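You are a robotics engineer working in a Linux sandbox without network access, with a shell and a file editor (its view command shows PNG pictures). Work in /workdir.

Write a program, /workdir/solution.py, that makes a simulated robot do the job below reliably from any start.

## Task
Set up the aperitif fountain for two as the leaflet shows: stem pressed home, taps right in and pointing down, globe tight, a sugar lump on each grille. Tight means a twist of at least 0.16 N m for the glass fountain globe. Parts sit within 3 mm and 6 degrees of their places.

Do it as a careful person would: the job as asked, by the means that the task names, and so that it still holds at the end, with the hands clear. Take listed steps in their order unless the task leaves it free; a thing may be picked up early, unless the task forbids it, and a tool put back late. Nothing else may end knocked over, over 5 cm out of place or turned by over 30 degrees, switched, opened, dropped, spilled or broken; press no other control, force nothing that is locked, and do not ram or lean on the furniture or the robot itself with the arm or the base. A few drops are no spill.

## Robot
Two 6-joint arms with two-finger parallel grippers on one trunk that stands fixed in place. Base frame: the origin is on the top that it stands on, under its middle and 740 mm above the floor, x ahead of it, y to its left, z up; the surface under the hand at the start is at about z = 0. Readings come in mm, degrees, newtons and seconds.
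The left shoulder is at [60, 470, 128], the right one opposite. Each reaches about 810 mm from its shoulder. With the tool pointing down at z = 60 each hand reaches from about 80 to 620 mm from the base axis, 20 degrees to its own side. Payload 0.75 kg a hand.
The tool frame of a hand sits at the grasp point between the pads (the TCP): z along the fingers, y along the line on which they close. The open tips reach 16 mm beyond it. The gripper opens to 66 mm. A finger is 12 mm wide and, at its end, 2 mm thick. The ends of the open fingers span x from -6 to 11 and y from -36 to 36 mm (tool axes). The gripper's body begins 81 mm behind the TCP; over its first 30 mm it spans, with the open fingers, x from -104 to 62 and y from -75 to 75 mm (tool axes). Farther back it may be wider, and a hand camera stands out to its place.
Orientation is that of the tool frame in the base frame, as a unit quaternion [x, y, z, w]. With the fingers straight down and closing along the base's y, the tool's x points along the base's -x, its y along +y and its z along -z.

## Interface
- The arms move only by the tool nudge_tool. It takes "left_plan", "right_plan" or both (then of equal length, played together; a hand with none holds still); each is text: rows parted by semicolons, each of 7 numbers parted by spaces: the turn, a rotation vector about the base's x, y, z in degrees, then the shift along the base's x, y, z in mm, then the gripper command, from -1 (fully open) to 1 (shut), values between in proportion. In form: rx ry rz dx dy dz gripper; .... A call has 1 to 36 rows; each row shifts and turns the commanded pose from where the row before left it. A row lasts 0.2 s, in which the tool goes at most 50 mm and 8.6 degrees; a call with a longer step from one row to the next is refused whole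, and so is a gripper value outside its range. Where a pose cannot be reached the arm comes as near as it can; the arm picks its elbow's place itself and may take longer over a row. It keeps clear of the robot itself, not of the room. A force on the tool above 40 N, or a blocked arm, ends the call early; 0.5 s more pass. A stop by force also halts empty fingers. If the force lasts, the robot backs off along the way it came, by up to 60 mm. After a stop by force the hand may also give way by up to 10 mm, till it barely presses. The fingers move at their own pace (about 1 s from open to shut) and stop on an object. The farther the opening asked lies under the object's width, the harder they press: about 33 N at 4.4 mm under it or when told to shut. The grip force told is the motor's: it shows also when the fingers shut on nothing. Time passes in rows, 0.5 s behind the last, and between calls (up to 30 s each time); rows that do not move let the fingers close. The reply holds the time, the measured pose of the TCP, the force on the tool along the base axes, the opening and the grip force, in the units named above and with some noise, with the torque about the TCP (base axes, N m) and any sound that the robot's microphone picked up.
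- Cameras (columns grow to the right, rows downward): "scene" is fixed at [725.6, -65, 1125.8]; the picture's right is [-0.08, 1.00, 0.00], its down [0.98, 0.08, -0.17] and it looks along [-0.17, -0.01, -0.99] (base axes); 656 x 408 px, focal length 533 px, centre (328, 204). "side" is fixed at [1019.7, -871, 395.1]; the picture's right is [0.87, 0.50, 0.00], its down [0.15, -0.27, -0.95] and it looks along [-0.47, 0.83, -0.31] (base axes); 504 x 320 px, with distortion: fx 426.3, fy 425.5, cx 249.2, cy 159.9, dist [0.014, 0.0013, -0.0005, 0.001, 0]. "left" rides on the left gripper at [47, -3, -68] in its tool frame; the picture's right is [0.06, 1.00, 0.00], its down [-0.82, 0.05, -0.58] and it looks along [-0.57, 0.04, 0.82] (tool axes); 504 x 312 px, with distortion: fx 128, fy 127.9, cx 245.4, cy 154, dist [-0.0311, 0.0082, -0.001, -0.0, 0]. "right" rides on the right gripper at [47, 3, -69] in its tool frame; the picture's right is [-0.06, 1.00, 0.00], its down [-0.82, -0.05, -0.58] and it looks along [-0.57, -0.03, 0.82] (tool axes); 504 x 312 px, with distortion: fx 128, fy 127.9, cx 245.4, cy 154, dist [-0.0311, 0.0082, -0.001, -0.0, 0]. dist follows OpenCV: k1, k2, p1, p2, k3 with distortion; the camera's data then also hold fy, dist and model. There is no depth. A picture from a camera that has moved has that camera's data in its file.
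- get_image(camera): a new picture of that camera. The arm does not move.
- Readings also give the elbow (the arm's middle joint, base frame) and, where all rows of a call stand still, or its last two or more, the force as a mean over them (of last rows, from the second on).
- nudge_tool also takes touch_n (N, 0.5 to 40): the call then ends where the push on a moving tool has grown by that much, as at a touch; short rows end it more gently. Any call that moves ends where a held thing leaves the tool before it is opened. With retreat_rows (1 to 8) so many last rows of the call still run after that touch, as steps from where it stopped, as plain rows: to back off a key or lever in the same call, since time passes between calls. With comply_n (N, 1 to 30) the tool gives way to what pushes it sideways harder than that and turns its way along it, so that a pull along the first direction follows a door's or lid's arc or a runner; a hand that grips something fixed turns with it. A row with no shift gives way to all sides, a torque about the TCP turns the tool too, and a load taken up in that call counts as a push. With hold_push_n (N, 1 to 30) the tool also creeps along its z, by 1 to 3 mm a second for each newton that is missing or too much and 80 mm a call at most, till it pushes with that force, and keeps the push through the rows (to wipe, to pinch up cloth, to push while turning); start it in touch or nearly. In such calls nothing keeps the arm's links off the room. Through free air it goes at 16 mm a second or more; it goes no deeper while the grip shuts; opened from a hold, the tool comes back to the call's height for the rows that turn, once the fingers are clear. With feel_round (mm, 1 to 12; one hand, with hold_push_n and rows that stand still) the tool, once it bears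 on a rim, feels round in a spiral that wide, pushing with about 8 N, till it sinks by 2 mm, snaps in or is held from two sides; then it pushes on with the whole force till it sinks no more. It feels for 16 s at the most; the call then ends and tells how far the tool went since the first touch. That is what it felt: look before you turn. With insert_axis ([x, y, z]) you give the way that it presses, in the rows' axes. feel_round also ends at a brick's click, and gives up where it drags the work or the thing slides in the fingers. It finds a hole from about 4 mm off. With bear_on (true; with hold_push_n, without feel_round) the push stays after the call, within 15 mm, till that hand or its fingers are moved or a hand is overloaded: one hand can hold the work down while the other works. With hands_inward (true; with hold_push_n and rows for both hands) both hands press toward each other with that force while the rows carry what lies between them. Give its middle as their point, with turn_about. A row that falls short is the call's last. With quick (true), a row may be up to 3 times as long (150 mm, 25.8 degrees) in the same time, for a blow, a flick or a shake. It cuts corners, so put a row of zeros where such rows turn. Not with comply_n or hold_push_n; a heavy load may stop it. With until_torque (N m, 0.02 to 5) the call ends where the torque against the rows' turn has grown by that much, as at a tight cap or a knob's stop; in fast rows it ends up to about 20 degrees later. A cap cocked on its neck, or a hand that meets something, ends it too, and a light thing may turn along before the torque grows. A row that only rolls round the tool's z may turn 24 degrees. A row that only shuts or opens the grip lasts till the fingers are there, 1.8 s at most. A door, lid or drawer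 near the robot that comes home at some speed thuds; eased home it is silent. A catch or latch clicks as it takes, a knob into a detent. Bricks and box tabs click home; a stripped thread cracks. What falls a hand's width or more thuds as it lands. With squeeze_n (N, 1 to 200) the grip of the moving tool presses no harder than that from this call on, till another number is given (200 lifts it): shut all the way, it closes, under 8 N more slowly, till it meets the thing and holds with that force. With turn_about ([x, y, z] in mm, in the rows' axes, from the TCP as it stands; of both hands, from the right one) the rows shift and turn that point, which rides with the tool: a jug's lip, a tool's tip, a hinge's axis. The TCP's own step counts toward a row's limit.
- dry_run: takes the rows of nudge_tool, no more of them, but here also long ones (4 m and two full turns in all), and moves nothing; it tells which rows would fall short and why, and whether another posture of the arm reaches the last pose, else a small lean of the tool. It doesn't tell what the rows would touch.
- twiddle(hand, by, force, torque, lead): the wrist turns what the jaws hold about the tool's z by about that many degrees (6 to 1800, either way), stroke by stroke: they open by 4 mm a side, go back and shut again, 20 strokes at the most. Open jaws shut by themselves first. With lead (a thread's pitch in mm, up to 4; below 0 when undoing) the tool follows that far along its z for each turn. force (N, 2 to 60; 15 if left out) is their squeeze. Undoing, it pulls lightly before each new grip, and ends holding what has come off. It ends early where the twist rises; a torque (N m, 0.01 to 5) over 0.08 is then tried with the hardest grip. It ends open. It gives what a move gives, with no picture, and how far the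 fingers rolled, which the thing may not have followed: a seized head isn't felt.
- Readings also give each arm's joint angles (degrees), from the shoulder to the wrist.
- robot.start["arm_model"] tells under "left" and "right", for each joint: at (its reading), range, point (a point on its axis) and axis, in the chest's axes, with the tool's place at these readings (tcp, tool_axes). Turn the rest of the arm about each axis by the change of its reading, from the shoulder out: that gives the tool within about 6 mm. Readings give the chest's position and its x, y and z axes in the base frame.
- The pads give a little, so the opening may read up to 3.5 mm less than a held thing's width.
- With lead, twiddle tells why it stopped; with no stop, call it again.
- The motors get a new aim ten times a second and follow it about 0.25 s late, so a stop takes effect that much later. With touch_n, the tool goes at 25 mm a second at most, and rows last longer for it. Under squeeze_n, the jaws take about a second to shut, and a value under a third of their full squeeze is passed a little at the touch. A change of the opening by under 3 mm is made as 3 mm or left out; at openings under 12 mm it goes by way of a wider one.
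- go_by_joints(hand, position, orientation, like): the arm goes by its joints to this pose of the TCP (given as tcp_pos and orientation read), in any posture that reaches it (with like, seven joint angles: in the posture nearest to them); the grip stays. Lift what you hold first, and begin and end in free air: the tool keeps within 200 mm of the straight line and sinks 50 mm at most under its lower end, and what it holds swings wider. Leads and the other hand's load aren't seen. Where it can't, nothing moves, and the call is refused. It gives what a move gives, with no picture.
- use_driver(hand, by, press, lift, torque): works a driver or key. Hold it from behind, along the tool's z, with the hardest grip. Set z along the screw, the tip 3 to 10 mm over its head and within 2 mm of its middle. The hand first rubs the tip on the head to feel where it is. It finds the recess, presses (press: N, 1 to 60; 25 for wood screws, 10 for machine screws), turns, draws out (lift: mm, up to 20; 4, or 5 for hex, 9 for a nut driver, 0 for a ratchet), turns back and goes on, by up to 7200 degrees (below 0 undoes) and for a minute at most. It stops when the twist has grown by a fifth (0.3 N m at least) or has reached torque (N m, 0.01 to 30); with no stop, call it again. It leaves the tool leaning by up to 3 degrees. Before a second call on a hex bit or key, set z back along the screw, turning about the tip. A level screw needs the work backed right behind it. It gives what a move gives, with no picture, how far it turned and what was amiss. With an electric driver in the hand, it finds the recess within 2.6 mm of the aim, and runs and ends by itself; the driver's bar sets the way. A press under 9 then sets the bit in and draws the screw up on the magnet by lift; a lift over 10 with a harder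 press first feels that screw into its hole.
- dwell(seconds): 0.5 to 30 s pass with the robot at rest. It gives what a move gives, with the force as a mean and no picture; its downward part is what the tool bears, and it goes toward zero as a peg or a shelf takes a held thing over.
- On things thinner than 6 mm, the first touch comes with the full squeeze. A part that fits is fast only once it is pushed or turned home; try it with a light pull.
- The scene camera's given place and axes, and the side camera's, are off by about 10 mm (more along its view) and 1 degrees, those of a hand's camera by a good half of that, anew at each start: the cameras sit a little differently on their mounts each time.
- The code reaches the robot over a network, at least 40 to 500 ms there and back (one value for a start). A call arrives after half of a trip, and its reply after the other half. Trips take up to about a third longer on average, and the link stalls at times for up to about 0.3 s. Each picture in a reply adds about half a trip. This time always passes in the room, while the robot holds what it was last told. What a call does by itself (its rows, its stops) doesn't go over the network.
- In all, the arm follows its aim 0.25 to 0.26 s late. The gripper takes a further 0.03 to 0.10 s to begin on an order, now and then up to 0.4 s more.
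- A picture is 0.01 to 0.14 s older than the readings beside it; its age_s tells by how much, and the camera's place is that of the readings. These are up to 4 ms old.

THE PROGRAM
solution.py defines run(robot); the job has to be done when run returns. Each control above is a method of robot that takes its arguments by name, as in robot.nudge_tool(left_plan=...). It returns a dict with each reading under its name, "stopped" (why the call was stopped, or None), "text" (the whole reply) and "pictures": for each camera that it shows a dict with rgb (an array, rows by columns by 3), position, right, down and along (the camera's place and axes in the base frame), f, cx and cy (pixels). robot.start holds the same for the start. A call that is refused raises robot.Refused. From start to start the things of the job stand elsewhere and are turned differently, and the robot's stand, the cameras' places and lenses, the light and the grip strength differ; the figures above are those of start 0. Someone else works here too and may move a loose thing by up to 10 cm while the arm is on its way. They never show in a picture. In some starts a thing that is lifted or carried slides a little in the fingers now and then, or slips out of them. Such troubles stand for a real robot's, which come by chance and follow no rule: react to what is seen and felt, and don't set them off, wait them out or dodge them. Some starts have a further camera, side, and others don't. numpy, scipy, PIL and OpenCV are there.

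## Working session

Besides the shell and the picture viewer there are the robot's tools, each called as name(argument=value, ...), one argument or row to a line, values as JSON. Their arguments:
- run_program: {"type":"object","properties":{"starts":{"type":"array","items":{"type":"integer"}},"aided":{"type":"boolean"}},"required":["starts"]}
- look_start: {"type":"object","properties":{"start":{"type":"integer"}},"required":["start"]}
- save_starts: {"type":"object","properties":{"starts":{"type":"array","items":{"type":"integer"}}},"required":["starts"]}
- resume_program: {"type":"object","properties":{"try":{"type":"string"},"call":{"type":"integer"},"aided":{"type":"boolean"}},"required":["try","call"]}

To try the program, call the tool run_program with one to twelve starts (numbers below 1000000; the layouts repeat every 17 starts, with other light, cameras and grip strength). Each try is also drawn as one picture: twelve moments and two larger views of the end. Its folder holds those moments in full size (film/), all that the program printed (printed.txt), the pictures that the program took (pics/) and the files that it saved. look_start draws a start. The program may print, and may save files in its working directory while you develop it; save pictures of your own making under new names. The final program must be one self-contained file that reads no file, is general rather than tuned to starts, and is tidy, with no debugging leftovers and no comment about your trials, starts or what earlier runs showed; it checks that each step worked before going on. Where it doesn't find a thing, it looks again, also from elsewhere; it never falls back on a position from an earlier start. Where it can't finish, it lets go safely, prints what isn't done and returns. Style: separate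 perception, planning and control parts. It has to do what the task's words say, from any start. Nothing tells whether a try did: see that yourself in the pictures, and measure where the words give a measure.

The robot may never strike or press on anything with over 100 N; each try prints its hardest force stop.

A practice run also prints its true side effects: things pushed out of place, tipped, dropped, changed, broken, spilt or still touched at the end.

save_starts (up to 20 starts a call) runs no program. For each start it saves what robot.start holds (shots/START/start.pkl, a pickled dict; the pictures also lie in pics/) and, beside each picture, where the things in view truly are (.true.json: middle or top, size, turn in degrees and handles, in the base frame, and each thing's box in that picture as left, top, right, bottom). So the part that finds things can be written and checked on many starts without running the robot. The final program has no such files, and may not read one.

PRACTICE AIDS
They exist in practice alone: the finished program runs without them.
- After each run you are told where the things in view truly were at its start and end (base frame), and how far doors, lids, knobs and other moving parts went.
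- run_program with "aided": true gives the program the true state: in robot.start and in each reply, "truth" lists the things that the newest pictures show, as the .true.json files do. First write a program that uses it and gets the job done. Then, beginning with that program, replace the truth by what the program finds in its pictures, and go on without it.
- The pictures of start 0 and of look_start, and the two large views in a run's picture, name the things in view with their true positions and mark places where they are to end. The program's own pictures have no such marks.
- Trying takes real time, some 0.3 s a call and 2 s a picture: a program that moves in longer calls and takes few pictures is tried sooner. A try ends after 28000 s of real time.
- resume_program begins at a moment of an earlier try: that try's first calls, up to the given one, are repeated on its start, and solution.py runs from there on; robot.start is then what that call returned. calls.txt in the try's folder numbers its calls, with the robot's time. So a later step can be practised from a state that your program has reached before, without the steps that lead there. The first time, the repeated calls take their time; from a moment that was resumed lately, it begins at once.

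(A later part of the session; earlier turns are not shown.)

```bash
cd /workdir && cat src/12_job.py
```

```text
class Scout:
    """Brings the cameras to where they show what has to be known."""

    PARTS = (GRILLE, GRILLE, STEM, GLOBE, TAP, TAP, GLASS, GLASS, LUMP, LUMP, KEY, KEY)     # the plainest first
    GUESSED = [3, 3, 4, 8, 8, 8]

    def __init__(self, robot):
        self.robot = robot
        self.room = Room(robot.start)
        self.hands = {}
        self.hands.update((side, Hand(robot, self.room, side, self.hands)) for side in SIDES)
        self.plinth, self.parts, self.seats = None, [], []

    def photograph(self, camera):
        data = self.robot.get_image(camera=camera)["pictures"][camera]
        self.room.read_camera(camera, data)
        return Picture(camera, data)

    def look(self, camera, bodies=None):
        picture = self.photograph(camera)
        self.room.see(picture, bodies)
        return picture

    def park(self, *sides):
        for hand in (self.hands[side] for side in sides):
            if np.abs(hand.linkage.joints - Hand.PARKED).max() > 10:
                hand.travel(Hand.PARKED + hand.linkage.offsets)

    def view(self, side, point, reach, earlier=(), **options):
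        """Brings a hand's camera to see a point; gives its line of sight."""
        posture, line = plan_view(self.room, side, point, reach, earlier, **options)
        if posture is None:
            raise Trouble(f"the {side} camera finds no place to look from")
        self.hands[side].travel(posture)
        return line

    def outlooks(self):
        """Pictures of the whole table: from the fixed camera, then from above one area after the other."""
        self.park(*SIDES)
        yield self.look("scene")
        for x, y in itertools.product((560, 370), (330, -330, 110, -110)):
            side = SIDES[int(y < 0)]
            self.park(OTHER[side])
            self.view(side, np.array([x, y, 0.0]), 230)
            yield self.look(side)

    def loose(self, kind=None):
        """The parts that are not in a seat."""
        seated = [seat.part for seat in self.seats]
        return [part for part in self.parts if part not in seated and kind in (None, part.kind)]

    def survey(self):
        """Moves the arms out of the view, and finds all that lies on the table."""
        room = self.room
        for hand in self.hands.values():
            hand.command_directly(Hand.PARKED)
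        for side in SIDES:
            if not any(room.calibrate_mount(self.photograph(side)) for _ in range(3)):
                raise Trouble(f"the {side} camera does not show its fingers")
        picture = self.photograph("scene")
        finder = Finder(room, picture)
        room.front = finder.table_front()
        for kind, pose in finder.flat_things(BOARDS, 2):
            room.add(kind, pose, ROUGHLY_FLAT)
        self.plinth = room.add(PLINTH, np.eye(4), ROUGHLY_FLAT)
        self.find_plinth(itertools.chain([picture], self.outlooks()))
        for side in SIDES:
            self.look(side)
        finder = Finder(room, picture)
        leaflet = finder.leaflet()
        if leaflet is not None:
            room.add(LEAFLET, leaflet, np.zeros(6))
        room.clutter = finder.clutter()
        self.parts = [room.add(kind, np.eye(4), np.zeros(6)) for kind in self.PARTS]
        self.guess_parts(picture)

    def find_plinth(self, pictures):
        """Finds the plinth in one of some pictures. Once things stand on it, its ends must not be mixed up."""
        plinth, former = self.plinth, self.plinth.pose()
        plinth.known = False
        for picture in pictures:
            for _, pose in Finder(self.room, picture).flat_things([PLINTH], 1):
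                if any(seat.part for seat in self.seats):
                    pose = min(pose @ HALF_TURN, key=lambda turned: distance(turned, former)[1])
                plinth.reset(None, pose, ROUGHLY_FLAT)
                plinth.known = True
                self.room.see(picture)
                return
        raise Trouble("the plinth is nowhere to be seen")

    def guess_parts(self, picture, first=None, shunned=()):
        """Assigns the parts that have not been seen from close by to what a picture shows."""
        unsure = sorted((part for part in self.loose() if not part.inspected), key=lambda part: part is not first)
        for part in unsure:
            part.known = False
        finder = Finder(self.room, picture)
        for part in unsure:
            pose = finder.part(part.kind, shunned if part is first else ())
            if pose is not None:
                self.room.lay(part, pose, self.GUESSED)

    def fit(self, part, views):
        """Fits a part that lies about where it is believed to be; tells whether it is there."""
        part.known = False
        views = [(picture, [b for b in blockers if b[0] is not part.shape]) for picture, blockers in views]
        pose, match, _ = fit_lying(part.kind, self.room.under(part.middle()), views, 12)
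        part.known, part.inspected = True, match > part.kind.least_match
        if part.inspected:
            self.room.lay(part, pose, [1.5] * 3 + [3] * 3)
            self.room.see(views[-1][0], [part])
        return part.inspected

    def inspect(self, part):
        """Looks at a part from close by and from two sides; gives the pictures."""
        room, side, size = self.room, SIDES[int(part.middle()[1] < 0)], part.shape.radius
        landmark, lines, taken = room.landmark(part.middle()), [Z] * part.shape.glassy, []
        self.park(OTHER[side])
        part.known = False
        room.suspect.append((Balls(room.under(part.middle())[None], np.array([min(2 * size, 110)])), np.eye(4)))
        for _ in range(2):
            lines.append(self.view(side, part.middle(), 80 + 1.1 * size, lines))
            picture = self.look(side)
            taken.append((picture, inverse(landmark.pose()) @ picture.pose, room.blockers(side)))
        for picture, pose, _ in taken:
            picture.pose = landmark.pose() @ pose
        views = [(picture, blockers) for picture, _, blockers in taken]
        if self.fit(part, views):
            for other in self.loose():
                if other.known and not other.inspected and norm(other.middle() - part.middle()) < 40 + size + other.shape.radius:
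                    self.fit(other, views)
                    other.inspected = False
        return taken[0][0]

    def locate(self, part):
        """Makes sure of where a loose part is, and seeks it all over the table if it is not where it was."""
        outlooks, shunned = self.outlooks(), []
        for _ in range(16):
            if part.known:
                close_up, spot = self.inspect(part), part.middle()
                if part.inspected:
                    return self.room.suspect.clear()
                shunned.append(spot)
                part.known = False
                pose = Finder(self.room, close_up).part(part.kind, shunned[:-1], spot) if len(shunned) % 2 else None
            else:
                picture = next(outlooks, None)
                if picture is None:
                    break
                if picture.camera == "scene":
                    self.guess_parts(picture, part, shunned)
                pose = None if part.known else Finder(self.room, picture).part(part.kind, shunned)
            if pose is not None:
                self.room.lay(part, pose, self.GUESSED)
        raise Trouble(f"a {part.kind.name} is nowhere to be seen")


class Worker(Scout):
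    """Takes, carries and fits single things."""

    PECKS = [np.zeros(3), np.zeros(3), *circle(1.2, 5)[[0, 2, 4, 1, 3]], *circle(2.4, 8)[[0, 3, 6, 1, 4, 7, 2, 5]]]

    def grasp(self, part, transfer):
        """Shuts a hand on a part."""
        hand = self.hands[transfer.side]

        def behind(back):
            return part.pose() @ transfer.alike @ transfer.grip @ shift(-back * Z)

        def make_sure():
            part.loosen([0.7] * 3 + [0.5] * 3, shift(part.middle()))
            self.look(hand.side)
            return part.seen()

        self.park(OTHER[hand.side])
        hand.opening = opening_for(transfer.width)
        hand.travel(behind(BACK_OFF))
        if not make_sure():
            raise Trouble(f"the {part.kind.name} is not where it was")
        hand.glide(behind(18))
        if make_sure():
            hand.settle(behind(18), 1.3, transfer.middle, np.diag([1, 1, 0.3]) @ inverse(behind(0))[:3, :3])
            hand.glide(behind(0), 6)
            if hand.settle(behind(0), 1.5, transfer.middle, tries=3) < 3.5:
                hand.set_jaws(0, FITS[part.kind].squeeze)
                if abs(hand.tool.gap + 1 - transfer.width) < 3.5:
                    return hand
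        hand.set_jaws(opening_for(transfer.width))
        hand.back_off()
        raise Trouble(f"the fingers did not get hold of the {part.kind.name} as planned")

    def take(self, part, transfer):
        """Shuts a hand on a part, which the pads line up and which then goes with them."""
        hand = self.grasp(part, transfer)
        pinch, planned = hand.tool.pose() @ shift(transfer.middle), transfer.grip @ shift(transfer.middle)
        slip = difference(inverse(pinch) @ part.pose() @ transfer.alike @ planned, np.eye(4)) * [1, 0, 1, 0, 1, 0]
        part.reset(hand.tool, pinch @ nudged(np.eye(4), slip) @ inverse(planned), [1, 0.4, 1, 1.5, 2.5, 1.5], pinch)
        hand.pinch, hand.match = transfer.middle, 0.0
        return hand

    def lift(self, part, transfer):
        hand = self.take(part, transfer)
        hand.weight = FITS[part.kind].weight
        hand.glide(shift(transfer.lift) @ hand.tool.pose(), 14, free=False)
        self.check_hold(hand, part)
        return hand

    def check_hold(self, hand, part):
        """Sees how a part lies in the fingers, where it may have slid; tells whether it was seen."""
        if hand.tool.gap < 3:
            raise Trouble(f"the {part.kind.name} slipped out of the fingers")
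        pinch = hand.tool.pose() @ shift(hand.pinch)
        part.loosen([1, 0.1, 1, 0.5, 2, 0.5], pinch)
        picture = self.look(hand.side)
        if not part.seen() or part.match < hand.match - 0.12:
            pose, match, _ = fit_held(part, pinch, [(picture, self.room.blockers(hand.side, part))])
            if match > max(part.match or 0, part.kind.least_match) + 0.04:
                part.reset(hand.tool, pose, [1.5, 0.5, 1.5, 1.5, 3, 1.5], pinch)
                self.room.see(picture, [part])
        hand.match = part.match if part.seen() else hand.match
        return part.seen()

    def let_go(self, hand, part, host):
        hand.weight = 0
        hand.relax()
        part.reset(host, part.pose(), [1] * 3 + [2] * 3, shift(part.middle()))
        hand.set_jaws(opening_for(hand.tool.gap + 1, False))
        hand.back_off()

    def put_down(self, hand, part, goal=None):
        """Lays a held part down: in a pose, or else on any free spot."""
        if goal is None:
            goal, alike = plan_laying_down(self.room, hand.side, part)
            if goal is None:
                raise Trouble(f"there is no room for the {part.kind.name}")
            part.reset(hand.tool, part.pose() @ alike, [1] * 6, shift(part.middle()))
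        hand.travel(shift(25 * Z) @ goal @ inverse(part.local), 30)
        self.check_hold(hand, part)
        hand.glide(shift(7 * Z) @ goal @ inverse(part.local), 6)
        hand.press(shift(-6 * Z) @ goal @ inverse(part.local), Z, hand.pinch, 1.5)
        self.let_go(hand, part, self.room.landmark(part.middle()))
        part.inspected = False

    def line_up(self, hand, part, seat, height, aside=0, tolerance=0.7):
        fit = FITS[part.kind]
        weights = (np.eye(3) - 0.75 * np.outer(fit.way, fit.way)) @ inverse(seat.pose())[:3, :3]
        hand.settle(seat.holding(part, height, aside), tolerance, apply(part.local, fit.tip), weights, 5)

    def watch(self, hand, part, seat, lines):
        """Brings the other hand's camera to see the mouth of a seat across some earlier lines of sight."""
        fit = FITS[part.kind]
        mouth = apply(seat.pose(), fit.tip + fit.way * (fit.depth + 8))
        own = mouth - place(self.room.cameras[hand.side].pose())
        lines.append(self.view(OTHER[hand.side], mouth, 115, [seat.way(), (lines or [own])[-1]], keep_off=22, but=part))

    def measure(self, hand, part):
        """Sees a held part and the plinth with both hands' cameras."""
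        seen = [self.check_hold(hand, part), self.plinth.seen()]
        self.look(OTHER[hand.side])
        if not (seen[0] or part.seen()) or not (seen[1] or self.plinth.seen()):
            raise Trouble(f"the {part.kind.name} or the plinth is not where it should be")

    def insert(self, hand, part, seat):
        """Finds the mouth of a seat with the tip of a part, by trying places round the likeliest one."""
        fit, lines = FITS[part.kind], []
        hand.travel(seat.holding(part, fit.depth + HOVER), 30)
        self.check_hold(hand, part)
        hand.glide(seat.holding(part, fit.depth + 9))
        for count, peck in enumerate(apply(frame(np.zeros(3), fit.way, Y), self.PECKS)):
            if count % 4 == 0:
                self.watch(hand, part, seat, lines)
            if count == 0:
                self.look(OTHER[hand.side])
                self.line_up(hand, part, seat, fit.depth + 5, tolerance=1.2)
            self.measure(hand, part)
            self.line_up(hand, part, seat, fit.depth + 3, peck)
            hand.press(seat.holding(part, fit.inside - 1.5, peck), seat.way(), apply(part.local, fit.tip), fit.probe, lead=2)
            if seat.height(part) < fit.inside:
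                return
            hand.relax()
            hand.glide(seat.holding(part, fit.depth + 4), 4, free=False)
            self.jolted(seat)
        raise Trouble(f"the {part.kind.name} does not go in")

    def jolted(self, seat):
        """Allows for what a touch may have done to the plinth and to a tap in its socket."""
        self.plinth.loosen([0.5, 0.5, 0, 0, 0, 0.3])
        if seat.host.kind is TAP:
            seat.host.loosen([0.3] * 3 + [0.7] * 3, seat.host.pose())

    def press_home(self, hand, part, seat):
        """Pushes a part to the end of its seat; tells whether it snapped in."""
        fit = FITS[part.kind]
        hand.press(seat.holding(part, -5, seat.aside(part)), seat.way(), apply(part.local, fit.tip), fit.force, lead=3)
        self.jolted(seat)
        return bool(hand.heard)

    def drag(self, transfer):
        """Slides the plinth over the table by its socket, in which it may turn a little."""
        hand, plinth, force = self.take(self.plinth, transfer), self.plinth, 7
        hand.push_point = hand.pinch
        for _ in range(7):
            before, rest = plinth.pose(), difference(transfer.goal, plinth.pose()) * [1, 1, 0, 0, 0, 1]
            size = max(norm(rest[:2]), 2 * abs(rest[5]))
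            if size < 7:
                break
            step = rest * min(1, 25 / size)
            hand.push = force * rest[:3] / size
            hand.glide(nudged(before, step) @ inverse(plinth.local), 8, free=False)
            plinth.loosen([1, 1, 1, 1, 1, 3], plinth.pose() @ shift(32 * Z))
            self.look(hand.side)
            force += 3 * (distance(plinth.pose(), before)[0] < 0.6 * norm(step[:2]))
        hand.relax()
        hand.set_jaws(opening_for(transfer.width))
        plinth.reset(None, frame(place(plinth.pose()) * [1, 1, 0], Z, plinth.pose()[:3, 0]), [4, 4, 0.3, 0.1, 0.1, 4])
        self.look(hand.side)
        hand.back_off()
        self.look(hand.side)

    def stroke(self, hand, seat, start, sweep, limits=None):
        """Turns a hand clockwise about a seat, till the twist passes the limit of a piece of the way.

        Gives the twists that were read, and the postures that lead back.
        """
        axis = seat.pose()
        arc = hand.postures(turn_about(place(axis), axis[:3, 2], -np.arange(0, sweep + 1, 3.0)) @ start)
        twists = []
        for first in range(1, len(arc) - 2, 3):
            hand.follow(arc[first:first + 3], 18, free=False)
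            twists.append(hand.reply[hand.side + "_ft_torque"][2])
            if limits is not None and len(twists) > 1 and np.all(twists[-2:] > limits[len(twists) - 2:len(twists)]):
                break
        hand.relax()
        return np.array(twists), arc[3 * len(twists)::-1]

    def screw(self, globe, seat):
        """Turns the globe down its stud, stroke by stroke, till it resists with more than the twist asked for."""
        poses, _, _, costs = grips(GLOBE)
        at = seat.pose() @ shift(3 * Z)
        plans = {side: plan_stroke(Space(self.room, side, [globe], alone=True), at, poses, costs) for side in SIDES}
        side = max(SIDES, key=lambda side: plans[side][1])
        hand, (grip, sweep) = self.hands[side], plans[side]
        if sweep < 27:
            raise Trouble("no hand can turn the globe")
        self.park(OTHER[side])
        hand.opening = Tool.OPEN
        hand.travel(at @ grip @ shift(-BACK_OFF * Z))
        self.view(OTHER[side], apply(at, 10 * Z), 170, [Z], keep_off=70, but=globe)
        free, turned, tight = [], 0, False
        while not tight and turned < 2200:
            self.plinth.loosen([1, 1, 0, 0, 0, 1])
            globe.loosen([0.2, 0.2, 1, 0.2, 0.2, 0])
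            for camera in SIDES:
                self.look(camera)
            start = seat.pose() @ shift(Z * seat.height(globe)) @ grip
            hand.glide(start, 25)
            hand.settle(start, 1.5)
            if free:
                hand.set_jaws(0, 13 + max(0, turned - 1250) / 40)
            limits = np.quantile(free, 0.3, 0) + TIGHT if free else None
            twists, way_back = self.stroke(hand, seat, start, sweep, limits)
            hand.set_jaws(Tool.OPEN)
            hand.follow(way_back, 30)
            turned += 9 * len(twists) * bool(free)
            tight = bool(free) and np.all(twists[-2:] > limits[len(twists) - 2:len(twists)]) and seat.height(globe) < 2
            if len(twists) == sweep // 9:
                free.append(twists)
        hand.back_off()
        if not tight:
            raise Trouble("the globe does not get tight")


class Job(Worker):
    """Does the steps of the leaflet in their order, checks each, and mends what goes wrong."""

    MOST_TROUBLES = 14

    def prepare(self):
        self.survey()
        for kind, host, places in STEPS:
            self.seats += [Seat(kind, body, local) for body in self.room.of_kind(host) for local in places]

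    def place_plinth(self):
        transfer = plan_plinth(self.room, self.plinth)
        if transfer:
            self.drag(transfer)

    def choose(self, seats):
        """The part that is to go next into one of the open seats of a step, that seat, and the transfer."""
        parts = self.loose(seats[0].kind)
        for part in parts:
            if not part.inspected:
                self.locate(part)
        plans = {(part, seat): plan_seating(self.room, part, part.pose(), seat) for part in parts for seat in seats}
        pairs = min((list(zip(order, seats)) for order in itertools.permutations(parts, len(seats))),
                    key=lambda pairs: sum(min(plans[pair].cost, 20) for pair in pairs))
        part, seat = min(pairs, key=lambda pair: plans[pair].cost)
        return part, seat, plans[part, seat]

    def fill(self, part, seat, transfer):
        """Takes a part to a seat, or lays it down where that is easier next time."""
        part.inspected = False
        detour = plan_detour(self.room, part, seat) if transfer.cost > 6 else transfer
        if detour.cost < transfer.cost - 2:
            return self.put_down(self.lift(part, detour), part, detour.goal)
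        if not transfer.side:
            raise Trouble(f"no hand can take the {part.kind.name} to its place")
        hand = self.lift(part, transfer)
        seat.part = None
        cost, _, alike = plan_leaving(self.room, hand.side, part, seat.pose()[None], approach(seat))
        if cost > transfer.cost + 5:
            return self.put_down(hand, part)
        sweep = 0
        if part.kind is GLOBE:
            grip, sweep = plan_stroke(Space(self.room, hand.side, alone=True), seat.pose(), inverse(part.local)[None], np.zeros(1))
            alike = inverse(grip @ part.local) if sweep else alike
        part.reset(hand.tool, part.pose() @ alike, [1, 0.4, 1, 1, 2, 1], hand.tool.pose() @ shift(hand.pinch))
        self.insert(hand, part, seat)
        snapped = self.press_home(hand, part, seat)
        if sweep > 8:
            hand.push = -2 * Z
            self.stroke(hand, seat, hand.tool.pose(), min(sweep, 45))
        self.let_go(hand, part, seat.host)
        seat.part, part.inspected = part, True
        self.confirm(seat, snapped)

    def confirm(self, seat, snapped=False):
        """Checks from several sides that a part sits as it should."""
        part, fit, lines = seat.part, FITS[seat.kind], []
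        lengthwise, tilt, spin = (0.3, 0.3, 0.3) if snapped else (2.5 if fit.force > 5 or fit.thread else 0.4, 1, 2.5)
        sigma = np.where([*fit.way, *fit.way], [lengthwise] * 3 + [spin] * 3, [fit.play] * 3 + [tilt] * 3)
        part.reset(seat.host, seat.pose() @ shift(fit.way * fit.thread), sigma, seat.pose())
        sightings = 0
        for count, side in enumerate(SIDES * 2):
            if count > 1:
                lines.append(self.view(side, part.middle(), 100 + part.shape.radius, [Z, *lines], keep_off=22, but=part))
            self.look(side)
            sightings += part.seen()
            if sightings > 1 and seat.holds(part):
                break
        if not sightings:
            seat.part, part.known, part.inspected = None, False, False
        if not sightings or not seat.holds(part):
            raise Trouble(f"the {part.kind.name} does not sit right")
        seat.done = not fit.thread

    def mend(self, seat):
        """Goes on with a part that is in its seat but not home."""
        part, fit = seat.part, FITS[seat.kind]
        if fit.thread and seat.holds(part):
            self.screw(part, seat)
            seat.done = True
            return
        within = seat.height(part) < fit.inside and fit.force > 5 and norm(seat.aside(part)) < 3
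        way = seat.way() * (3 if within else fit.depth + 9)
        transfer = plan_either(self.room, part, part.pose(), seat.pose()[None], way, way)
        if not transfer.side:
            raise Trouble(f"no hand can get at the {part.kind.name}")
        if not within:
            transfer.cost = min(transfer.cost, 6)
            return self.fill(part, seat, transfer)
        hand = self.take(part, transfer)
        snapped = self.press_home(hand, part, seat)
        self.let_go(hand, part, seat.host)
        self.confirm(seat, snapped)

    def recover(self):
        """Empties the hands, takes them out of the way, and sees whether the plinth is where it was."""
        for side, hand in self.hands.items():
            hand.relax()
            part = self.room.held_by(side)
            if part and hand.tool.gap < 3:
                self.room.lay(part, part.pose(), self.GUESSED)
                part.known, hand.weight = False, 0
            elif part:
                self.park(OTHER[side])
                nearest = min((seat for seat in self.seats if seat.kind is part.kind), key=lambda seat: norm(seat.offset(part)))
                if norm(nearest.offset(part)) < norm(approach(nearest)):
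                    hand.glide(shift(approach(nearest) - nearest.way() * nearest.height(part)) @ hand.tool.pose(), 6, free=False)
                self.put_down(hand, part)
        self.park(*SIDES)
        self.look("scene")
        if not self.plinth.seen():
            self.find_plinth(self.outlooks())

    def advance(self):
        """Does the next thing that is to be done; tells whether there was any."""
        undone = [seat for seat in self.seats if not seat.done]
        seats = [seat for seat in undone if seat.kind is undone[0].kind]
        begun = [seat for seat in seats if seat.part]
        if begun:
            self.mend(begun[0])
        elif seats:
            self.fill(*self.choose(seats))
        return bool(seats)

    def run(self):
        self.prepare()
        self.place_plinth()
        troubles, troubled = 0, False
        while troubles < self.MOST_TROUBLES:
            try:
                if troubled:
                    self.recover()
                troubled = False
                if not self.advance():
                    break
            except Trouble as trouble:
                print(f"Trouble: {trouble}.")
                troubles, troubled = troubles + 1, True
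        self.park(*SIDES)
```

```bash
cd /workdir && cat src/01_geometry.py src/02_arm.py src/03_shape.py
```

```text
"""Sets up the aperitif fountain in the order of its leaflet.

Stem, glasses, grilles, sugar lumps, taps, keys and globe are put on the plinth one after the
other. The file has four parts:

  models      the arms, the grippers and the parts, as geometry
  perception  finds the parts and keeps track of them and of the hands' true places
  planning    chooses grips, postures and paths that reach and that touch nothing
  control     moves the soft arms exactly, and does and checks the steps of the job

Lengths are in mm, angles in degrees unless a name says otherwise, poses are 4 x 4 matrices.
"""
import contextlib
import copy
import dataclasses
import functools
import itertools

import cv2
import numpy as np
from scipy.spatial import ConvexHull
from scipy.spatial.distance import cdist
from scipy.spatial.transform import Rotation

# ======================================================================================
# Models
# ======================================================================================

X, Y, Z = np.eye(3)
RAD = np.pi / 180


def unit(v):
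    v = np.asarray(v, float)
    return v / np.maximum(np.linalg.norm(v, axis=-1, keepdims=True), 1e-12)


def norm(v):
    return np.linalg.norm(v, axis=-1)


def shift(v):
    """The pose, or poses, that shift by v."""
    v = np.asarray(v, float)
    pose = np.tile(np.eye(4), v.shape[:-1] + (1, 1))
    pose[..., :3, 3] = v
    return pose


def turn(axis, angle=1.0):
    """The pose, or poses, that turn about the origin by the rotation vector axis * angle."""
    vector = np.asarray(axis, float) * np.asarray(angle, float)[..., None]
    pose = shift(np.zeros_like(vector))
    matrices = Rotation.from_rotvec(vector.reshape(-1, 3), degrees=True).as_matrix()
    pose[..., :3, :3] = matrices.reshape(vector.shape + (3,))
    return pose


def turn_about(point, axis, angle=1.0):
    return shift(point) @ turn(axis, angle) @ shift(-np.asarray(point))


def frame(origin, z, x):
    """The pose at origin with that z axis, and its x axis as near to x as can be."""
    z = unit(z)
    y = unit(np.cross(z, x))
    pose = shift(np.broadcast_to(origin, y.shape))
    pose[..., :3, 0], pose[..., :3, 1], pose[..., :3, 2] = np.cross(y, z), y, z
    return pose


def inverse(pose):
    return np.linalg.inv(pose)


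def place(pose):
    return pose[..., :3, 3]


def apply(pose, points):
    """Points moved by a pose; with many poses, all points by each of them."""
    points = np.asarray(points, float)
    if points.ndim == 1:
        return pose[..., :3, :3] @ points + place(pose)
    return points @ np.swapaxes(pose[..., :3, :3], -1, -2) + place(pose)[..., None, :]


def rotation_vector(pose):
    matrices = pose[..., :3, :3]
    vectors = Rotation.from_matrix(matrices.reshape(-1, 3, 3)).as_rotvec(degrees=True)
    return vectors.reshape(matrices.shape[:-1])


def difference(a, b):
    """The shift and the turn, in outer axes, that lead from pose b to pose a."""
    return np.concatenate([place(a) - place(b), rotation_vector(a @ inverse(b))], -1)


def nudged(pose, step):
    """The pose shifted by step[:3] and turned about its own origin by step[3:], in outer axes."""
    step = np.asarray(step, float)
    moved = turn(step[..., 3:]) @ pose
    moved[..., :3, 3] = place(pose) + step[..., :3]
    return moved


def distance(a, b):
    """How far two poses are apart, in mm and in degrees."""
    d = difference(a, b)
    return norm(d[..., :3]), norm(d[..., 3:])


def angle_between(a, b):
    return np.arccos(np.clip((unit(a) * unit(b)).sum(-1), -1, 1)) / RAD


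def heading(v):
    return np.arctan2(v[..., 1], v[..., 0]) / RAD


def twists(pose):
    """The motions of space (as speed at the origin and spin) of the six steps of nudged."""
    return np.block([[np.eye(3), np.cross(place(pose), np.eye(3)).T * RAD],
                     [np.zeros((3, 3)), np.eye(3) * RAD]])


def carried(pose):
    """The matrix that takes motions of space from the axes of a pose to the outer axes."""
    r = pose[:3, :3]
    return np.block([[r, np.cross(place(pose), r.T).T], [np.zeros((3, 3)), r]])


class Arm:
    """The six joints of one arm: waist, shoulder, elbow, forearm roll, wrist pitch, wrist roll."""

    def __init__(self, start, hand):
        model = start["arm_model"][hand]
        used = [i for i, axis in enumerate(model["axis"]) if norm(axis) > 0]
        points = np.array(model["point"])[used] + start["chest position"]
        tcp = np.add(model["tcp"], start["chest position"])
        self.hand = hand
        self.sense = np.sign(model["axis"][0][2])
        self.limits = np.array(model["range"])[used]
        self.shoulder = points[1]
        self.upper, self.fore = norm(points[2] - points[1]), norm(points[4] - points[2])
        self.tool = norm(tcp - points[4])
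        self.bend = angle_between(points[2] - points[1], Z) - model["at"][used[1]]

    def links(self, q):
        """The poses of the six links, each on its joint's axis, and of the TCP."""
        q = np.moveaxis(np.asarray(q, float), -1, 0)
        waist = shift(self.shoulder) @ turn(Z, self.sense * q[0])
        upper = waist @ turn(Y, q[1] + self.bend)
        elbow = upper @ shift(Z * self.upper) @ turn(Y, q[2] - self.bend)
        fore = elbow @ shift(Z * self.fore) @ turn(Z, self.sense * q[3])
        wrist = fore @ turn(Y, q[4])
        hand = wrist @ turn(Z, self.sense * q[5])
        return waist, upper, elbow, fore, wrist, hand, hand @ shift(Z * self.tool)

    def tcp(self, q):
        return self.links(q)[-1]

    def joint_twists(self, q):
        """The motion of space for one degree of each joint, as columns."""
        axes = (self.sense * Z, Y, Y, self.sense * Z, Y, self.sense * Z)
        spins = np.array([link[:3, :3] @ axis for link, axis in zip(self.links(q), axes)])
        origins = np.array([place(link) for link in self.links(q)[:6]])
        return np.hstack([np.cross(origins, spins), spins]).T * RAD

    def solve(self, poses):
        """Both postures (wrist bent down, wrist bent up) for each pose; NaN where there is none."""
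        wrist = place(poses) - poses[..., :3, 2] * self.tool - self.shoulder
        span = norm(wrist)
        reached = span < self.upper + self.fore
        slope = angle_between(wrist, Z)

        def corner(near, far):
            return np.arccos(np.clip((near ** 2 + span ** 2 - far ** 2) / (2 * near * span), -1, 1)) / RAD

        waist = heading(wrist)
        shoulder = slope - corner(self.upper, self.fore) - self.bend
        forearm = slope + corner(self.fore, self.upper)
        m = np.swapaxes(turn(Z, waist) @ turn(Y, forearm), -1, -2) @ poses
        postures = []
        for side in (1, -1):
            pitch = side * np.arccos(np.clip(m[..., 2, 2], -1, 1)) / RAD
            roll = np.arctan2(side * m[..., 1, 2], side * m[..., 0, 2]) / RAD
            spin = np.arctan2(side * m[..., 2, 1], -side * m[..., 2, 0]) / RAD
            q = np.stack([self.sense * waist, shoulder, forearm - shoulder,
                          self.sense * roll, pitch, self.sense * spin], -1)
            inside = reached & np.all((q > self.limits[:, 0]) & (q < self.limits[:, 1]), -1)
            postures.append(np.where(inside[..., None], q, np.nan))
        return np.stack(postures)

    def nearest(self, poses, like):
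        """For each pose the posture that is nearest to like."""
        both = self.solve(poses)
        apart = np.nan_to_num(np.abs(both - like).sum(-1), nan=np.inf)
        return np.where((apart[0] <= apart[1])[..., None], both[0], both[1])


def along(a, b, step):
    """Points spread evenly between a and b, without the ends."""
    count = sample_count(norm(np.subtract(b, a)), step)
    return np.add(a, np.outer((np.arange(count) + 0.5) / count, np.subtract(b, a)))


def sample_count(length, step):
    return max(1, int(round(length / step)))


def rectangle(length, width):
    return np.array([[1, 1], [-1, 1], [-1, -1], [1, -1]]) * [length / 2, width / 2]


def circle(radius, count):
    angles = (np.arange(count) + 0.5) * 2 * np.pi / count
    return radius * np.stack([np.cos(angles), np.sin(angles), np.zeros(count)], 1)


class Shape:
    """A rigid body as sharp edges and turned surfaces (to see it) and convex solids (to touch it)."""

    FACETS = 12

    def __init__(self, step, shade=0, glassy=False):
        self.step = step
        self.shade = shade                  # -1: darker than what lies behind it, 1: brighter
        self.glassy = glassy                # seen by its green tint alone
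        self.rims = np.zeros((0, 4, 3))     # point, tangent and the normals of both faces
        self.limbs = np.zeros((0, 3, 3))    # centre, axis and (radius, normal outward, normal along)
        self.planes = np.zeros((0, self.FACETS + 2, 4))
        self.opaque = np.zeros(0, bool)
        self.corners = []

    def edge(self, a, b, normal_a, normal_b, at=np.eye(4)):
        rows = [[p, unit(np.subtract(b, a)), unit(normal_a), unit(normal_b)] for p in along(a, b, self.step)]
        return self._add_rims(np.array(rows), at)

    def solid(self, corners, at=np.eye(4), opaque=True):
        """Adds the convex hull of some corners."""
        corners = apply(at, corners)
        planes = ConvexHull(corners).equations
        planes = planes[np.unique(planes.round(3), axis=0, return_index=True)[1]]
        width = max(len(planes), self.planes.shape[1])
        self.planes = np.concatenate([self.planes[:, np.arange(width) % self.planes.shape[1]],
                                      planes[None, np.arange(width) % len(planes)]])
        self.opaque = np.append(self.opaque, opaque)
        self.corners.append(corners)
        return self

    def prism(self, outline, low, high, at=np.eye(4)):
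        """Adds an upright prism over a convex outline that runs anticlockwise."""
        ring = np.column_stack([outline, np.zeros(len(outline))])
        following = np.roll(ring, -1, 0)
        walls = unit(np.cross(following - ring, Z))
        for a, b, wall, before in zip(ring, following, walls, np.roll(walls, 1, 0)):
            self.edge(a + low * Z, b + low * Z, wall, -Z, at).edge(a + high * Z, b + high * Z, wall, Z, at)
            if angle_between(wall, before) > 40:
                self.edge(a + low * Z, a + high * Z, wall, before, at)
        return self.solid(np.vstack([ring + low * Z, ring + high * Z]), at)

    def box(self, length, width, low, high, at=np.eye(4)):
        return self.prism(rectangle(length, width), low, high, at)

    def mouth(self, outline, at):
        """Adds the rim of a hole in a face; at is the hole's middle with z out of the face."""
        ring = np.column_stack([np.asarray(outline)[:, :2], np.zeros(len(outline))])
        for a, b in zip(ring, np.roll(ring, -1, 0)):
            self.edge(a, b, Z, Z, at)
        return self

    def turned(self, profile, at=np.eye(4), opaque=True):
        """Adds a body of revolution about z; the profile of (radius, z) runs up its outside."""
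        for a, b in zip(profile, profile[1:]):
            if b[1] > a[1]:
                self.solid(np.vstack([circle(r, self.FACETS) + Z * z for r, z in (a, b)]), at, opaque)
        return self if self.glassy else self.surface(profile, at)

    def tube(self, inner, outer, low, high):
        """Adds a round wall about z."""
        spokes = circle(1, self.FACETS) * 1.02
        for pair in zip(spokes, np.roll(spokes, 1, 0)):
            self.solid([spoke * r + Z * z for spoke in pair for r in (inner, outer) for z in (low, high)], opaque=False)
        return self.surface([(outer, low), (outer, high), (inner, high)])

    def surface(self, profile, at=np.eye(4)):
        """Adds the looks alone of a body of revolution."""
        runs = np.diff(profile, axis=0)
        normals = unit(np.stack([runs[:, 1], -runs[:, 0]], 1))
        for (radius, z), a, b in zip(profile[1:], normals, normals[1:]):
            out = circle(1, max(10, sample_count(2 * np.pi * radius, self.step)))
            faces = [out * n[0] + Z * n[1] for n in (a, b)]
            self._add_rims(np.stack([out * radius + Z * z, np.cross(Z, out), *faces], 1), at)
        for a, b, normal in zip(profile, profile[1:], normals):
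            if normal[0] > 0.01:
                rows = [[apply(at, Z * z), at[:3, 2], [radius, *normal]] for radius, z in along(a, b, self.step)]
                self.limbs = np.concatenate([self.limbs, rows])
        return self

    def _add_rims(self, rows, at):
        rows = rows @ at[:3, :3].T
        rows[:, 0] += place(at)
        self.rims = np.concatenate([self.rims, rows])
        return self

    def finish(self):
        corners = np.vstack(self.corners)
        self.middle = (corners.min(0) + corners.max(0)) / 2
        self.radius = norm(corners - self.middle).max()
        self.hull = corners[ConvexHull(corners).vertices]
        return self

    def clearance(self, points):
        """How far points in the shape's own axes lie outside it; never too much."""
        flat = points.reshape(-1, 3)
        heights = flat @ self.planes[..., :3].reshape(-1, 3).T + self.planes[..., 3].ravel()
        return heights.reshape(len(flat), *self.planes.shape[:2]).max(2).min(1).reshape(points.shape[:-1])

    def hides(self, eye, points, slack=0.35):
        """Which points, in the shape's own axes, it hides from the eye."""
        planes = self.planes[self.opaque]
        if not len(planes) or not len(points):
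            return np.zeros(len(points), bool)
        start = planes[..., :3] @ eye + planes[..., 3] + slack
        rate = ((points - eye) @ planes[..., :3].reshape(-1, 3).T).reshape(-1, *start.shape)
        crossing = -start / np.where(np.abs(rate) < 1e-9, 1e-9, rate)
        enter = np.where(rate <= -1e-9, crossing, 0).max(2)
        leave = np.where(rate > -1e-9, crossing, 1).min(2)
        return (enter < leave).any(1)

    def outline(self, eye):
        """The edges seen from an eye in the shape's own axes: points, tangents, outward directions.

        The outward direction is zero for an edge that is not on a contour; blunt and glassy edges show only there.
        """
        point, tangent, face_a, face_b = np.moveaxis(self.rims, 1, 0)
        view = unit(eye - point)
        facing = np.stack([(face_a * view).sum(1), (face_b * view).sum(1)])
        outward = np.where(facing.min(0)[:, None] < 0.05, face_a + face_b, 0)
        blunt = (1e-6 < norm(face_a - face_b)) & (norm(face_a - face_b) < 0.55)
        shown = np.where(blunt | self.glassy, facing[0] * facing[1] < 0, facing.max(0) > 0.05)
        rows = [np.stack([point, tangent, outward], 1)[shown]]
        centre, axis, (radius, across, lengthwise) = self.limbs[:, 0], self.limbs[:, 1], self.limbs[:, 2].T[..., None]
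        height = ((eye - centre) * axis).sum(1, keepdims=True)
        radial = eye - centre - axis * height
        cosine = (radius - lengthwise * height / across) / np.maximum(norm(radial), 1e-6)[:, None]
        sine = np.sqrt(np.maximum(1 - cosine ** 2, 0))
        for side in (1, -1):
            out = unit(radial) * cosine + np.cross(axis, unit(radial)) * side * sine
            limb = [centre + out * radius, axis * across - out * lengthwise, out * across + axis * lengthwise]
            rows.append(np.stack(limb, 1)[np.abs(cosine[:, 0]) < 0.97])
        rows = np.concatenate(rows)
        return np.moveaxis(rows[~self.hides(eye, rows[:, 0])], 1, 0)
```

```bash
cd /workdir && cat src/04_parts.py src/04_parts2.py
```

```text
def finger_shape(side):
    """One finger, with the origin on the tool's axis moved out by half of the opening."""
    def p(x, y, z):
        return np.array([x, side * y, z])

    shape, inner = Shape(1.0, shade=-1), -side * Y
    shape.edge(p(-2.4, 0, 16), p(-27.8, 7, -55), inner, -X)
    shape.edge(p(7.4, 2.1, 16), p(18.4, 25.7, -38), X, Z - inner)
    shape.edge(p(-2.4, 0, 16), p(7.4, 0, 16), inner, Z)
    shape.edge(p(-19.5, 7.7, -65), p(-19.5, 7.7, -78), inner, -X)
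    shape.edge(p(0.7, 1.9, -3.3), p(-18.3, 7.3, -55.4), inner, inner)
    shape.edge(p(15.9, 7.3, -55.4), p(-18.3, 7.3, -55.4), inner, inner)
    spokes = np.array([[np.cos(a), 0, np.sin(a)] for a in np.linspace(-60, 20, 12) * RAD])
    bulge = p(16.1, 26.7, -49) + 10.27 * spokes
    for a, b, spoke in zip(bulge, bulge[1:], spokes):
        shape.edge(a, b, spoke, -inner)
    blade = [p(-2.4, 0, 16), p(7.4, 0, 16), p(-2.4, 2.1, 16), p(7.4, 2.1, 16),
             p(17.5, 5.4, -38), p(18.4, 25.7, -38), p(-27.8, 7, -55), p(-24, 26.7, -55), p(16, 7, -55)]
    root = [p(x, y, z) for y in (7.7, 26.7) for x, z in ((22, -41), (26.4, -49), (20, -81), (-19.5, -81), (-19.5, -50))]
    return shape.solid(blade).solid(root).finish()


FINGERS = {side: finger_shape(side) for side in (1, -1)}

EYE, GAZE = np.array([47, 0, -68]), unit([-0.57, 0, 0.82])    # about where the camera sits and looks, in tool axes

# Balls that cover the gripper and one finger (y from the pad outward): x, y, z, radius, margin.
GRIPPER_BALLS = np.array([[0, y, -92, 20, 7] for y in (-62, -37, -12, 12, 37, 62)] + [
    [-82, 0, -104, 28, 7], [-50, 0, -112, 22, 7], [52, 0, -76, 14, 6], [35, 0, -88, 11, 6],
    [0, 0, -125, 32, 8], [0, 0, -160, 30, 8], [0, 0, -200, 36, 10]], float)
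FINGER_BALLS = np.array([
    [-0.4, 1.2, 14, 2, 0.8], [5.4, 1.2, 14, 2, 0.8], [-1, 2, 10, 3, 0.8], [5, 2, 10, 3, 0.8],
    [-2, 3.2, 5, 4, 0.8], [5.5, 3.2, 5, 4, 0.8], [-4, 5.8, -3, 5.2, 1], [6, 5.8, -3, 5.2, 1],
    [-6, 9.5, -15, 7.5, 1.5], [6.5, 9.5, -15, 7.5, 1.5], [-9, 13.5, -30, 10, 2], [7, 13.5, -30, 10, 2],
    [-16, 17, -49, 12, 3], [0, 17, -49, 12, 3], [15, 17, -49, 12, 3], [-9, 17, -69, 13, 3], [9, 17, -69, 13, 3]])


def gripper_balls(gap):
    fingers = [(FINGER_BALLS + [0, gap / 2, 0, 0, 0]) * [1, side, 1, 1, 1] for side in (1, -1)]
    return np.vstack([GRIPPER_BALLS, *fingers])


def arm_balls(arm, joints, at_tool):
    """Centres, radii and margins of balls that cover an arm, and of those given in its tool's axes."""
    links = arm.links(joints)
    upper = np.outer(np.linspace(0.3, 1, 6), Z * arm.upper)
    fore = np.outer(np.linspace(0.15, 0.87, 7), Z * arm.fore)
    centres = [apply(links[1], upper), apply(links[2], fore), apply(links[-1], at_tool[:, :3])]
    return (np.concatenate(centres, -2), np.concatenate([[45] * 6, [34] * 7, at_tool[:, 3]]),
            np.concatenate([[15] * 13, at_tool[:, 4]]))


class Balls:
    """Balls in the room, which can be in the way like a shape."""

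    def __init__(self, centres, radii):
        self.centres, self.radii = centres, radii
        self.middle = centres.mean(0)
        self.radius = (norm(centres - self.middle) + radii).max()

    @property
    def corners(self):
        spokes = unit([p for p in itertools.product((-1, 0, 1), repeat=3) if any(p)])
        return self.centres[:, None] + self.radii[:, None, None] * spokes

    def clearance(self, points):
        return (cdist(points, self.centres) - self.radii).min(1)

    def hides(self, eye, points, slack=0.0):
        rays, centres = points - eye, self.centres - eye
        reach, lengths = rays @ centres.T, (rays * rays).sum(1)[:, None]
        share = np.clip(reach / lengths, 0, 1)
        return ((centres * centres).sum(1) - 2 * share * reach + share ** 2 * lengths < (self.radii - slack) ** 2).any(1)


class Kind:
    """A kind of thing: its shape and colour, how it can lie, where it can be pinched, and its symmetry."""

    def __init__(self, name, shape, colour, least_match=0.45, rests=(Z,), ups=(), pinches=(), alike=(np.eye(4),)):
        self.name, self.shape, self.colour, self.least_match = name, shape.finish(), colour, least_match
        self.rests = rests          # its own directions that point up when it lies firmly on the table
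        self.ups = (*rests, *ups)   # and those that do when it is found lying about
        self.pinches = pinches      # middle, closing axis, width and cost
        self.alike = np.array(alike)
        points = shape.rims[:, 0]
        chosen = [points[0]]
        while len(chosen) < 40 and cdist(points, chosen).min(1).max() > 7:
            chosen.append(points[cdist(points, chosen).min(1).argmax()])
        self.balls = np.array([[*point, 3, 0] for point in chosen])


def rounded(length, width, radii):
    """A rectangle with round corners of one radius at +x and another at -x."""
    outline = []
    for quarter, corner in enumerate(rectangle(2, 2)):
        radius, angles = radii[int(corner[0] < 0)], (quarter + np.linspace(0, 1, 7)) * np.pi / 2
        outline.extend(corner * [length / 2 - radius, width / 2 - radius] + radius * np.stack([np.cos(angles), np.sin(angles)], 1))
    return np.array(outline)


SLAB, SOCKET_TOP, RING_X, BOARD_TOP = 19.5, 38.0, 70.0, 8.0
HEAD_END, HEAD_TOP, TAP_HEIGHT, BARREL_X = 22.0, 155.8, 144.0, 48.0


def plinth_shape():
    shape = Shape(2.0).prism(rounded(250, 120, (45, 29)), 0, SLAB).box(33.8, 27.4, SLAB, SOCKET_TOP)
    shape.mouth(rectangle(21, 15), shift(Z * SOCKET_TOP))
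    for side in (1, -1):
        shape.turned([(0, SLAB), (28.8, SLAB), (28.1, 24.4), (0, 24.4)], shift(X * side * RING_X))
        shape.mouth(circle(25.1, 40), shift([side * RING_X, 0, 24.4]))
    return shape


def board_shape(side):
    """The board for the stem (side 1) or for the globe (side -1) with the holders on it."""
    shape = Shape(3.0).box(290, 270, 0, BOARD_TOP).box(9.5, 19.6, BOARD_TOP, 29, shift([-36.7 * side, -25, 0]))
    for x in (20, 90):
        shape.turned([(11, BOARD_TOP), (11, 22), (0, 22)], shift([x * side, -25, 0]))
    if side > 0:
        return shape.box(34, 28, BOARD_TOP, 21.5, shift([-30, 70, 0]))
    return shape.turned([(26, BOARD_TOP), (26, 13.7), (0, 13.7)], shift(65 * Y))


def leaflet_shape():
    """The leaning card, from the middle of its lower edge; x points out of its face."""
    shape = Shape(8.0).box(4, 420, 0, 297, turn(Y, -27) @ shift(-2 * X))
    return shape.solid([(x, y, z) for y in (-210, 210) for x, z in ((-5, 0), (-140, 262), (-195, 0))], opaque=False)


def stem_shape():
    shape = Shape(1.5).box(20, 13.4, 2, 18.2).box(2 * HEAD_END, 24.8, 132.2, HEAD_TOP)
    shape.turned([(0, 18.2), (17, 18.2), (17, 22.4), (7.5, 30.3), (8, 40), (12.4, 55.2), (7.15, 86.6),
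                  (7.25, 100), (7.05, 117.5), (12, 132.2)]).turned([(5, HEAD_TOP), (5, 167), (0, 167)])
    for side in (1, -1):
        shape.mouth(rectangle(11.7, 11.7), frame([side * HEAD_END, 0, TAP_HEIGHT], side * X, Z))
    return shape


def glass_shape():
    """Its tint changes at the edge of the foot, in the middle of the bowl's wall, and at both edges of the brim."""
    shape = Shape(1.5, shade=1, glassy=True)
    shape.turned([(0, 0), (24, 0), (24, 4), (9.4, 14.8), (20.3, 30), (25.8, 61), (25.9, 82), (0, 82)], opaque=False)
    shape.surface([(0, 0), (24, 0), (24, 4), (8, 15.5)]).surface([(8, 15.5), (18, 30.5), (23.2, 61), (24.4, 82)])
    return shape.surface([(25.9, 81.9), (25.9, 82), (23.5, 82), (23.5, 81.9)])


def grille_shape():
    return Shape(1.5).turned([(0, 0), (20, 0), (20, 7), (29.2, 7), (29.2, 10)]).tube(27.8, 29.2, 10, 16)


def tap_shape():
    """From the face of its collar, with x along the pipe."""
    pipe, barrel = frame(np.zeros(3), X, Y), shift(X * BARREL_X)
    shape = Shape(1.0).box(10, 10, -17.3, 0, pipe).turned([(0, 0), (8.8, 0), (8.8, 2.2), (5.65, 2.2), (5.65, 39)], pipe)
    shape.turned([(0, -20.7), (3, -20.7), (4.7, -8.7), (10, -8.7), (10, 12.3), (0, 12.3)], barrel)
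    return shape.mouth(circle(6, 16), barrel @ shift(12.3 * Z))


def key_shape():
    shape = Shape(1.0).box(27.4, 4.6, 21, 29.5)
    return shape.turned([(0, 0), (2.7, 0), (4, 2), (4, 15.5), (8, 15.5), (8, 17), (7, 17), (7, 30), (0, 30)])


def globe_shape():
    shape = Shape(2.0).turned([(0, 0), (19, 0), (19, 14), (0, 14)])
    shape.turned([(19, 14), (34.8, 22.7), (46.3, 36.2), (50, 51.8), (46.3, 67.5), (37, 78.7), (28, 86)], opaque=False)
    return shape.turned([(0, 86), (28, 86), (28, 104), (0, 104)]).mouth(circle(23.3, 40), shift(104 * Z))


def leaning(angle):
    return turn(Y, angle)[:3, 2]


def around(middle, axis, first, width, cost, angles):
    """Pinches across a round piece, with the closing axis turned from the first by some angles."""
    return [(middle, apply(turn(axis, angle), first), width, cost) for angle in angles]


HALF_TURN, ROUND = turn(Z, [0, 180]), turn(Z, np.arange(0, 360, 15))

PLINTH = Kind("plinth", plinth_shape(), "pale", 0.33, pinches=[(32 * Z, X, 33.8, 0), (32 * Z, Y, 27.4, 0)])
BOARDS = (Kind("stem board", board_shape(1), "blue"), Kind("globe board", board_shape(-1), "blue"))
LEAFLET = Kind("leaflet", leaflet_shape(), "pale")
STEM = Kind("stem", stem_shape(), "pale", 0.35, [Y], [X, Z], alike=HALF_TURN,
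            pinches=around(101 * Z, Z, X, 14.4, 0, range(0, 180, 15)) + [(144 * Z, X, 44, 0.7), (144 * Z, Y, 24.8, 0.7)])
GLASS = Kind("glass", glass_shape(), "green", 0.22, [Z], [leaning(15), X], [(69 * Z, Y, 51.7, 0)], ROUND)
GRILLE = Kind("grille", grille_shape(), "pale", 0.42, [Z], [leaning(17)], [(12 * Z, Y, 58.4, 0)], ROUND)
LUMP = Kind("sugar lump", Shape(1.5).box(27, 18, -5.8, 5.8), "pale", 0.45, [Z], [Y, X],
            [(3.5 * Z, Y, 18, 0), (3.5 * Z, X, 27, 0.2)], turn([0 * Z, X, Y, Z], 180))
TAP = Kind("tap", tap_shape(), "brass", 0.35, [Y, -Y, leaning(15)], [Z, -Z],
           around(23 * X, X, Y, 11.3, 0.2, range(0, 180, 15)) + around([BARREL_X, 0, 1.5], Z, Y, 20, 0, range(-45, 46, 15)))
KEY = Kind("key", key_shape(), "dark", 0.33, [[0.3, 1, 0], [-0.3, 1, 0]], [Z, Y, -Z], alike=HALF_TURN,
           pinches=around(24 * Z, Z, Y, 14, 0, (-15, 0, 15)) + [(25.2 * Z, X, 27.4, 0.3)])
GLOBE = Kind("globe", globe_shape(), "green", 0.42, [Z, leaning(55)], [leaning(103), leaning(113)], [(96 * Z, Y, 56, 0)], ROUND)
FLAT = (PLINTH, *BOARDS)


@dataclasses.dataclass
class Fit:
    """How a kind of part is handled and goes into its seat."""
    way: np.ndarray     # out of the seat, in the part's axes
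    tip: np.ndarray     # the point that goes in first
    depth: float        # how far it goes in
    inside: float       # how near to home it has to get to be surely past the seat's mouth
    play: float         # how far off the middle it can sit there
    probe: float        # the push with which it seeks the mouth, in N
    force: float        # the most push with which it goes home, in N
    squeeze: float      # in N
    weight: float       # in N
    thread: float = 0   # the last part of the way, which it has to be screwed


FITS = {STEM: Fit(Z, 2 * Z, 16, 12.5, 0.3, 4.5, 30, 200, 1.5),
        GLASS: Fit(Z, 0 * Z, 5, 2.5, 0.8, 1.5, 1.5, 18, 0.8),
        GRILLE: Fit(Z, 0 * Z, 7, 3.5, 1.5, 1.5, 1.5, 15, 0.3),
        LUMP: Fit(Z, -5.8 * Z, 3, 3.5, 1.5, 1.5, 0, 8, 0),
        TAP: Fit(X, -17.3 * X, 17.3, 13.5, 0.5, 3, 6, 200, 0.4),
        KEY: Fit(Z, 0 * Z, 15.5, 12, 0.4, 3, 12, 200, 0.1),
        GLOBE: Fit(Z, 0 * Z, 11, 8, 0.3, 1.5, 1.5, 25, 2, 6),
        PLINTH: Fit(Z, 0 * Z, 0, 0, 0, 0, 0, 200, 0)}
TIGHT = 0.2     # the twist that makes the globe tight with some to spare, in N m


@dataclasses.dataclass(eq=False)
class Seat:
    """A place for a kind of part on the thing that takes it."""
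    kind: Kind
    host: object
    local: np.ndarray
    part: object = None     # the part that is in it
    done: bool = False      # whether that has been seen to sit right

    def pose(self):
        return self.host.pose() @ self.local

    def way(self):
        """The direction out of it."""
        return self.pose()[:3, :3] @ FITS[self.kind].way

    def offset(self, part):
        """Where the tip of a part is from its place, in the seat's axes."""
        tip = FITS[self.kind].tip
        return apply(inverse(self.pose()) @ part.pose(), tip) - tip

    def height(self, part):
        """How far a part still has to go in."""
        return self.offset(part) @ FITS[self.kind].way

    def aside(self, part):
        return self.offset(part) - self.height(part) * FITS[self.kind].way

    def holds(self, part):
        """Whether a part sits well within the limits of the task, leaving aside what has to be screwed."""
        off = distance(part.pose(), self.pose())[1] if self.kind.alike is not ROUND else angle_between(part.pose()[:3, 2], self.way())
        return norm(self.aside(part)) < 2.3 and self.height(part) < 1.5 + FITS[self.kind].thread and off < 4.5

    def holding(self, part, height, aside=0):
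        """The TCP that holds a part, as it lies in the fingers, at some height before its place."""
        return self.pose() @ shift(FITS[self.kind].way * height + aside) @ inverse(part.local)


# The leaflet's steps in their order: the part, the kind of thing that takes it, and its places on each of those.
STEPS = ((STEM, PLINTH, [shift(20.3 * Z)]),
         (GLASS, PLINTH, shift([[RING_X, 0, SLAB], [-RING_X, 0, SLAB]])),
         (GRILLE, PLINTH, shift([[RING_X, 0, 94.5], [-RING_X, 0, 94.5]])),
         (LUMP, PLINTH, shift([[RING_X, 0, 110], [-RING_X, 0, 110]])),
         (TAP, STEM, HALF_TURN @ shift([HEAD_END, 0, TAP_HEIGHT])),
         (KEY, TAP, [shift([BARREL_X, 0, -3.2])]),
         (GLOBE, STEM, [shift(HEAD_TOP * Z)]))
```

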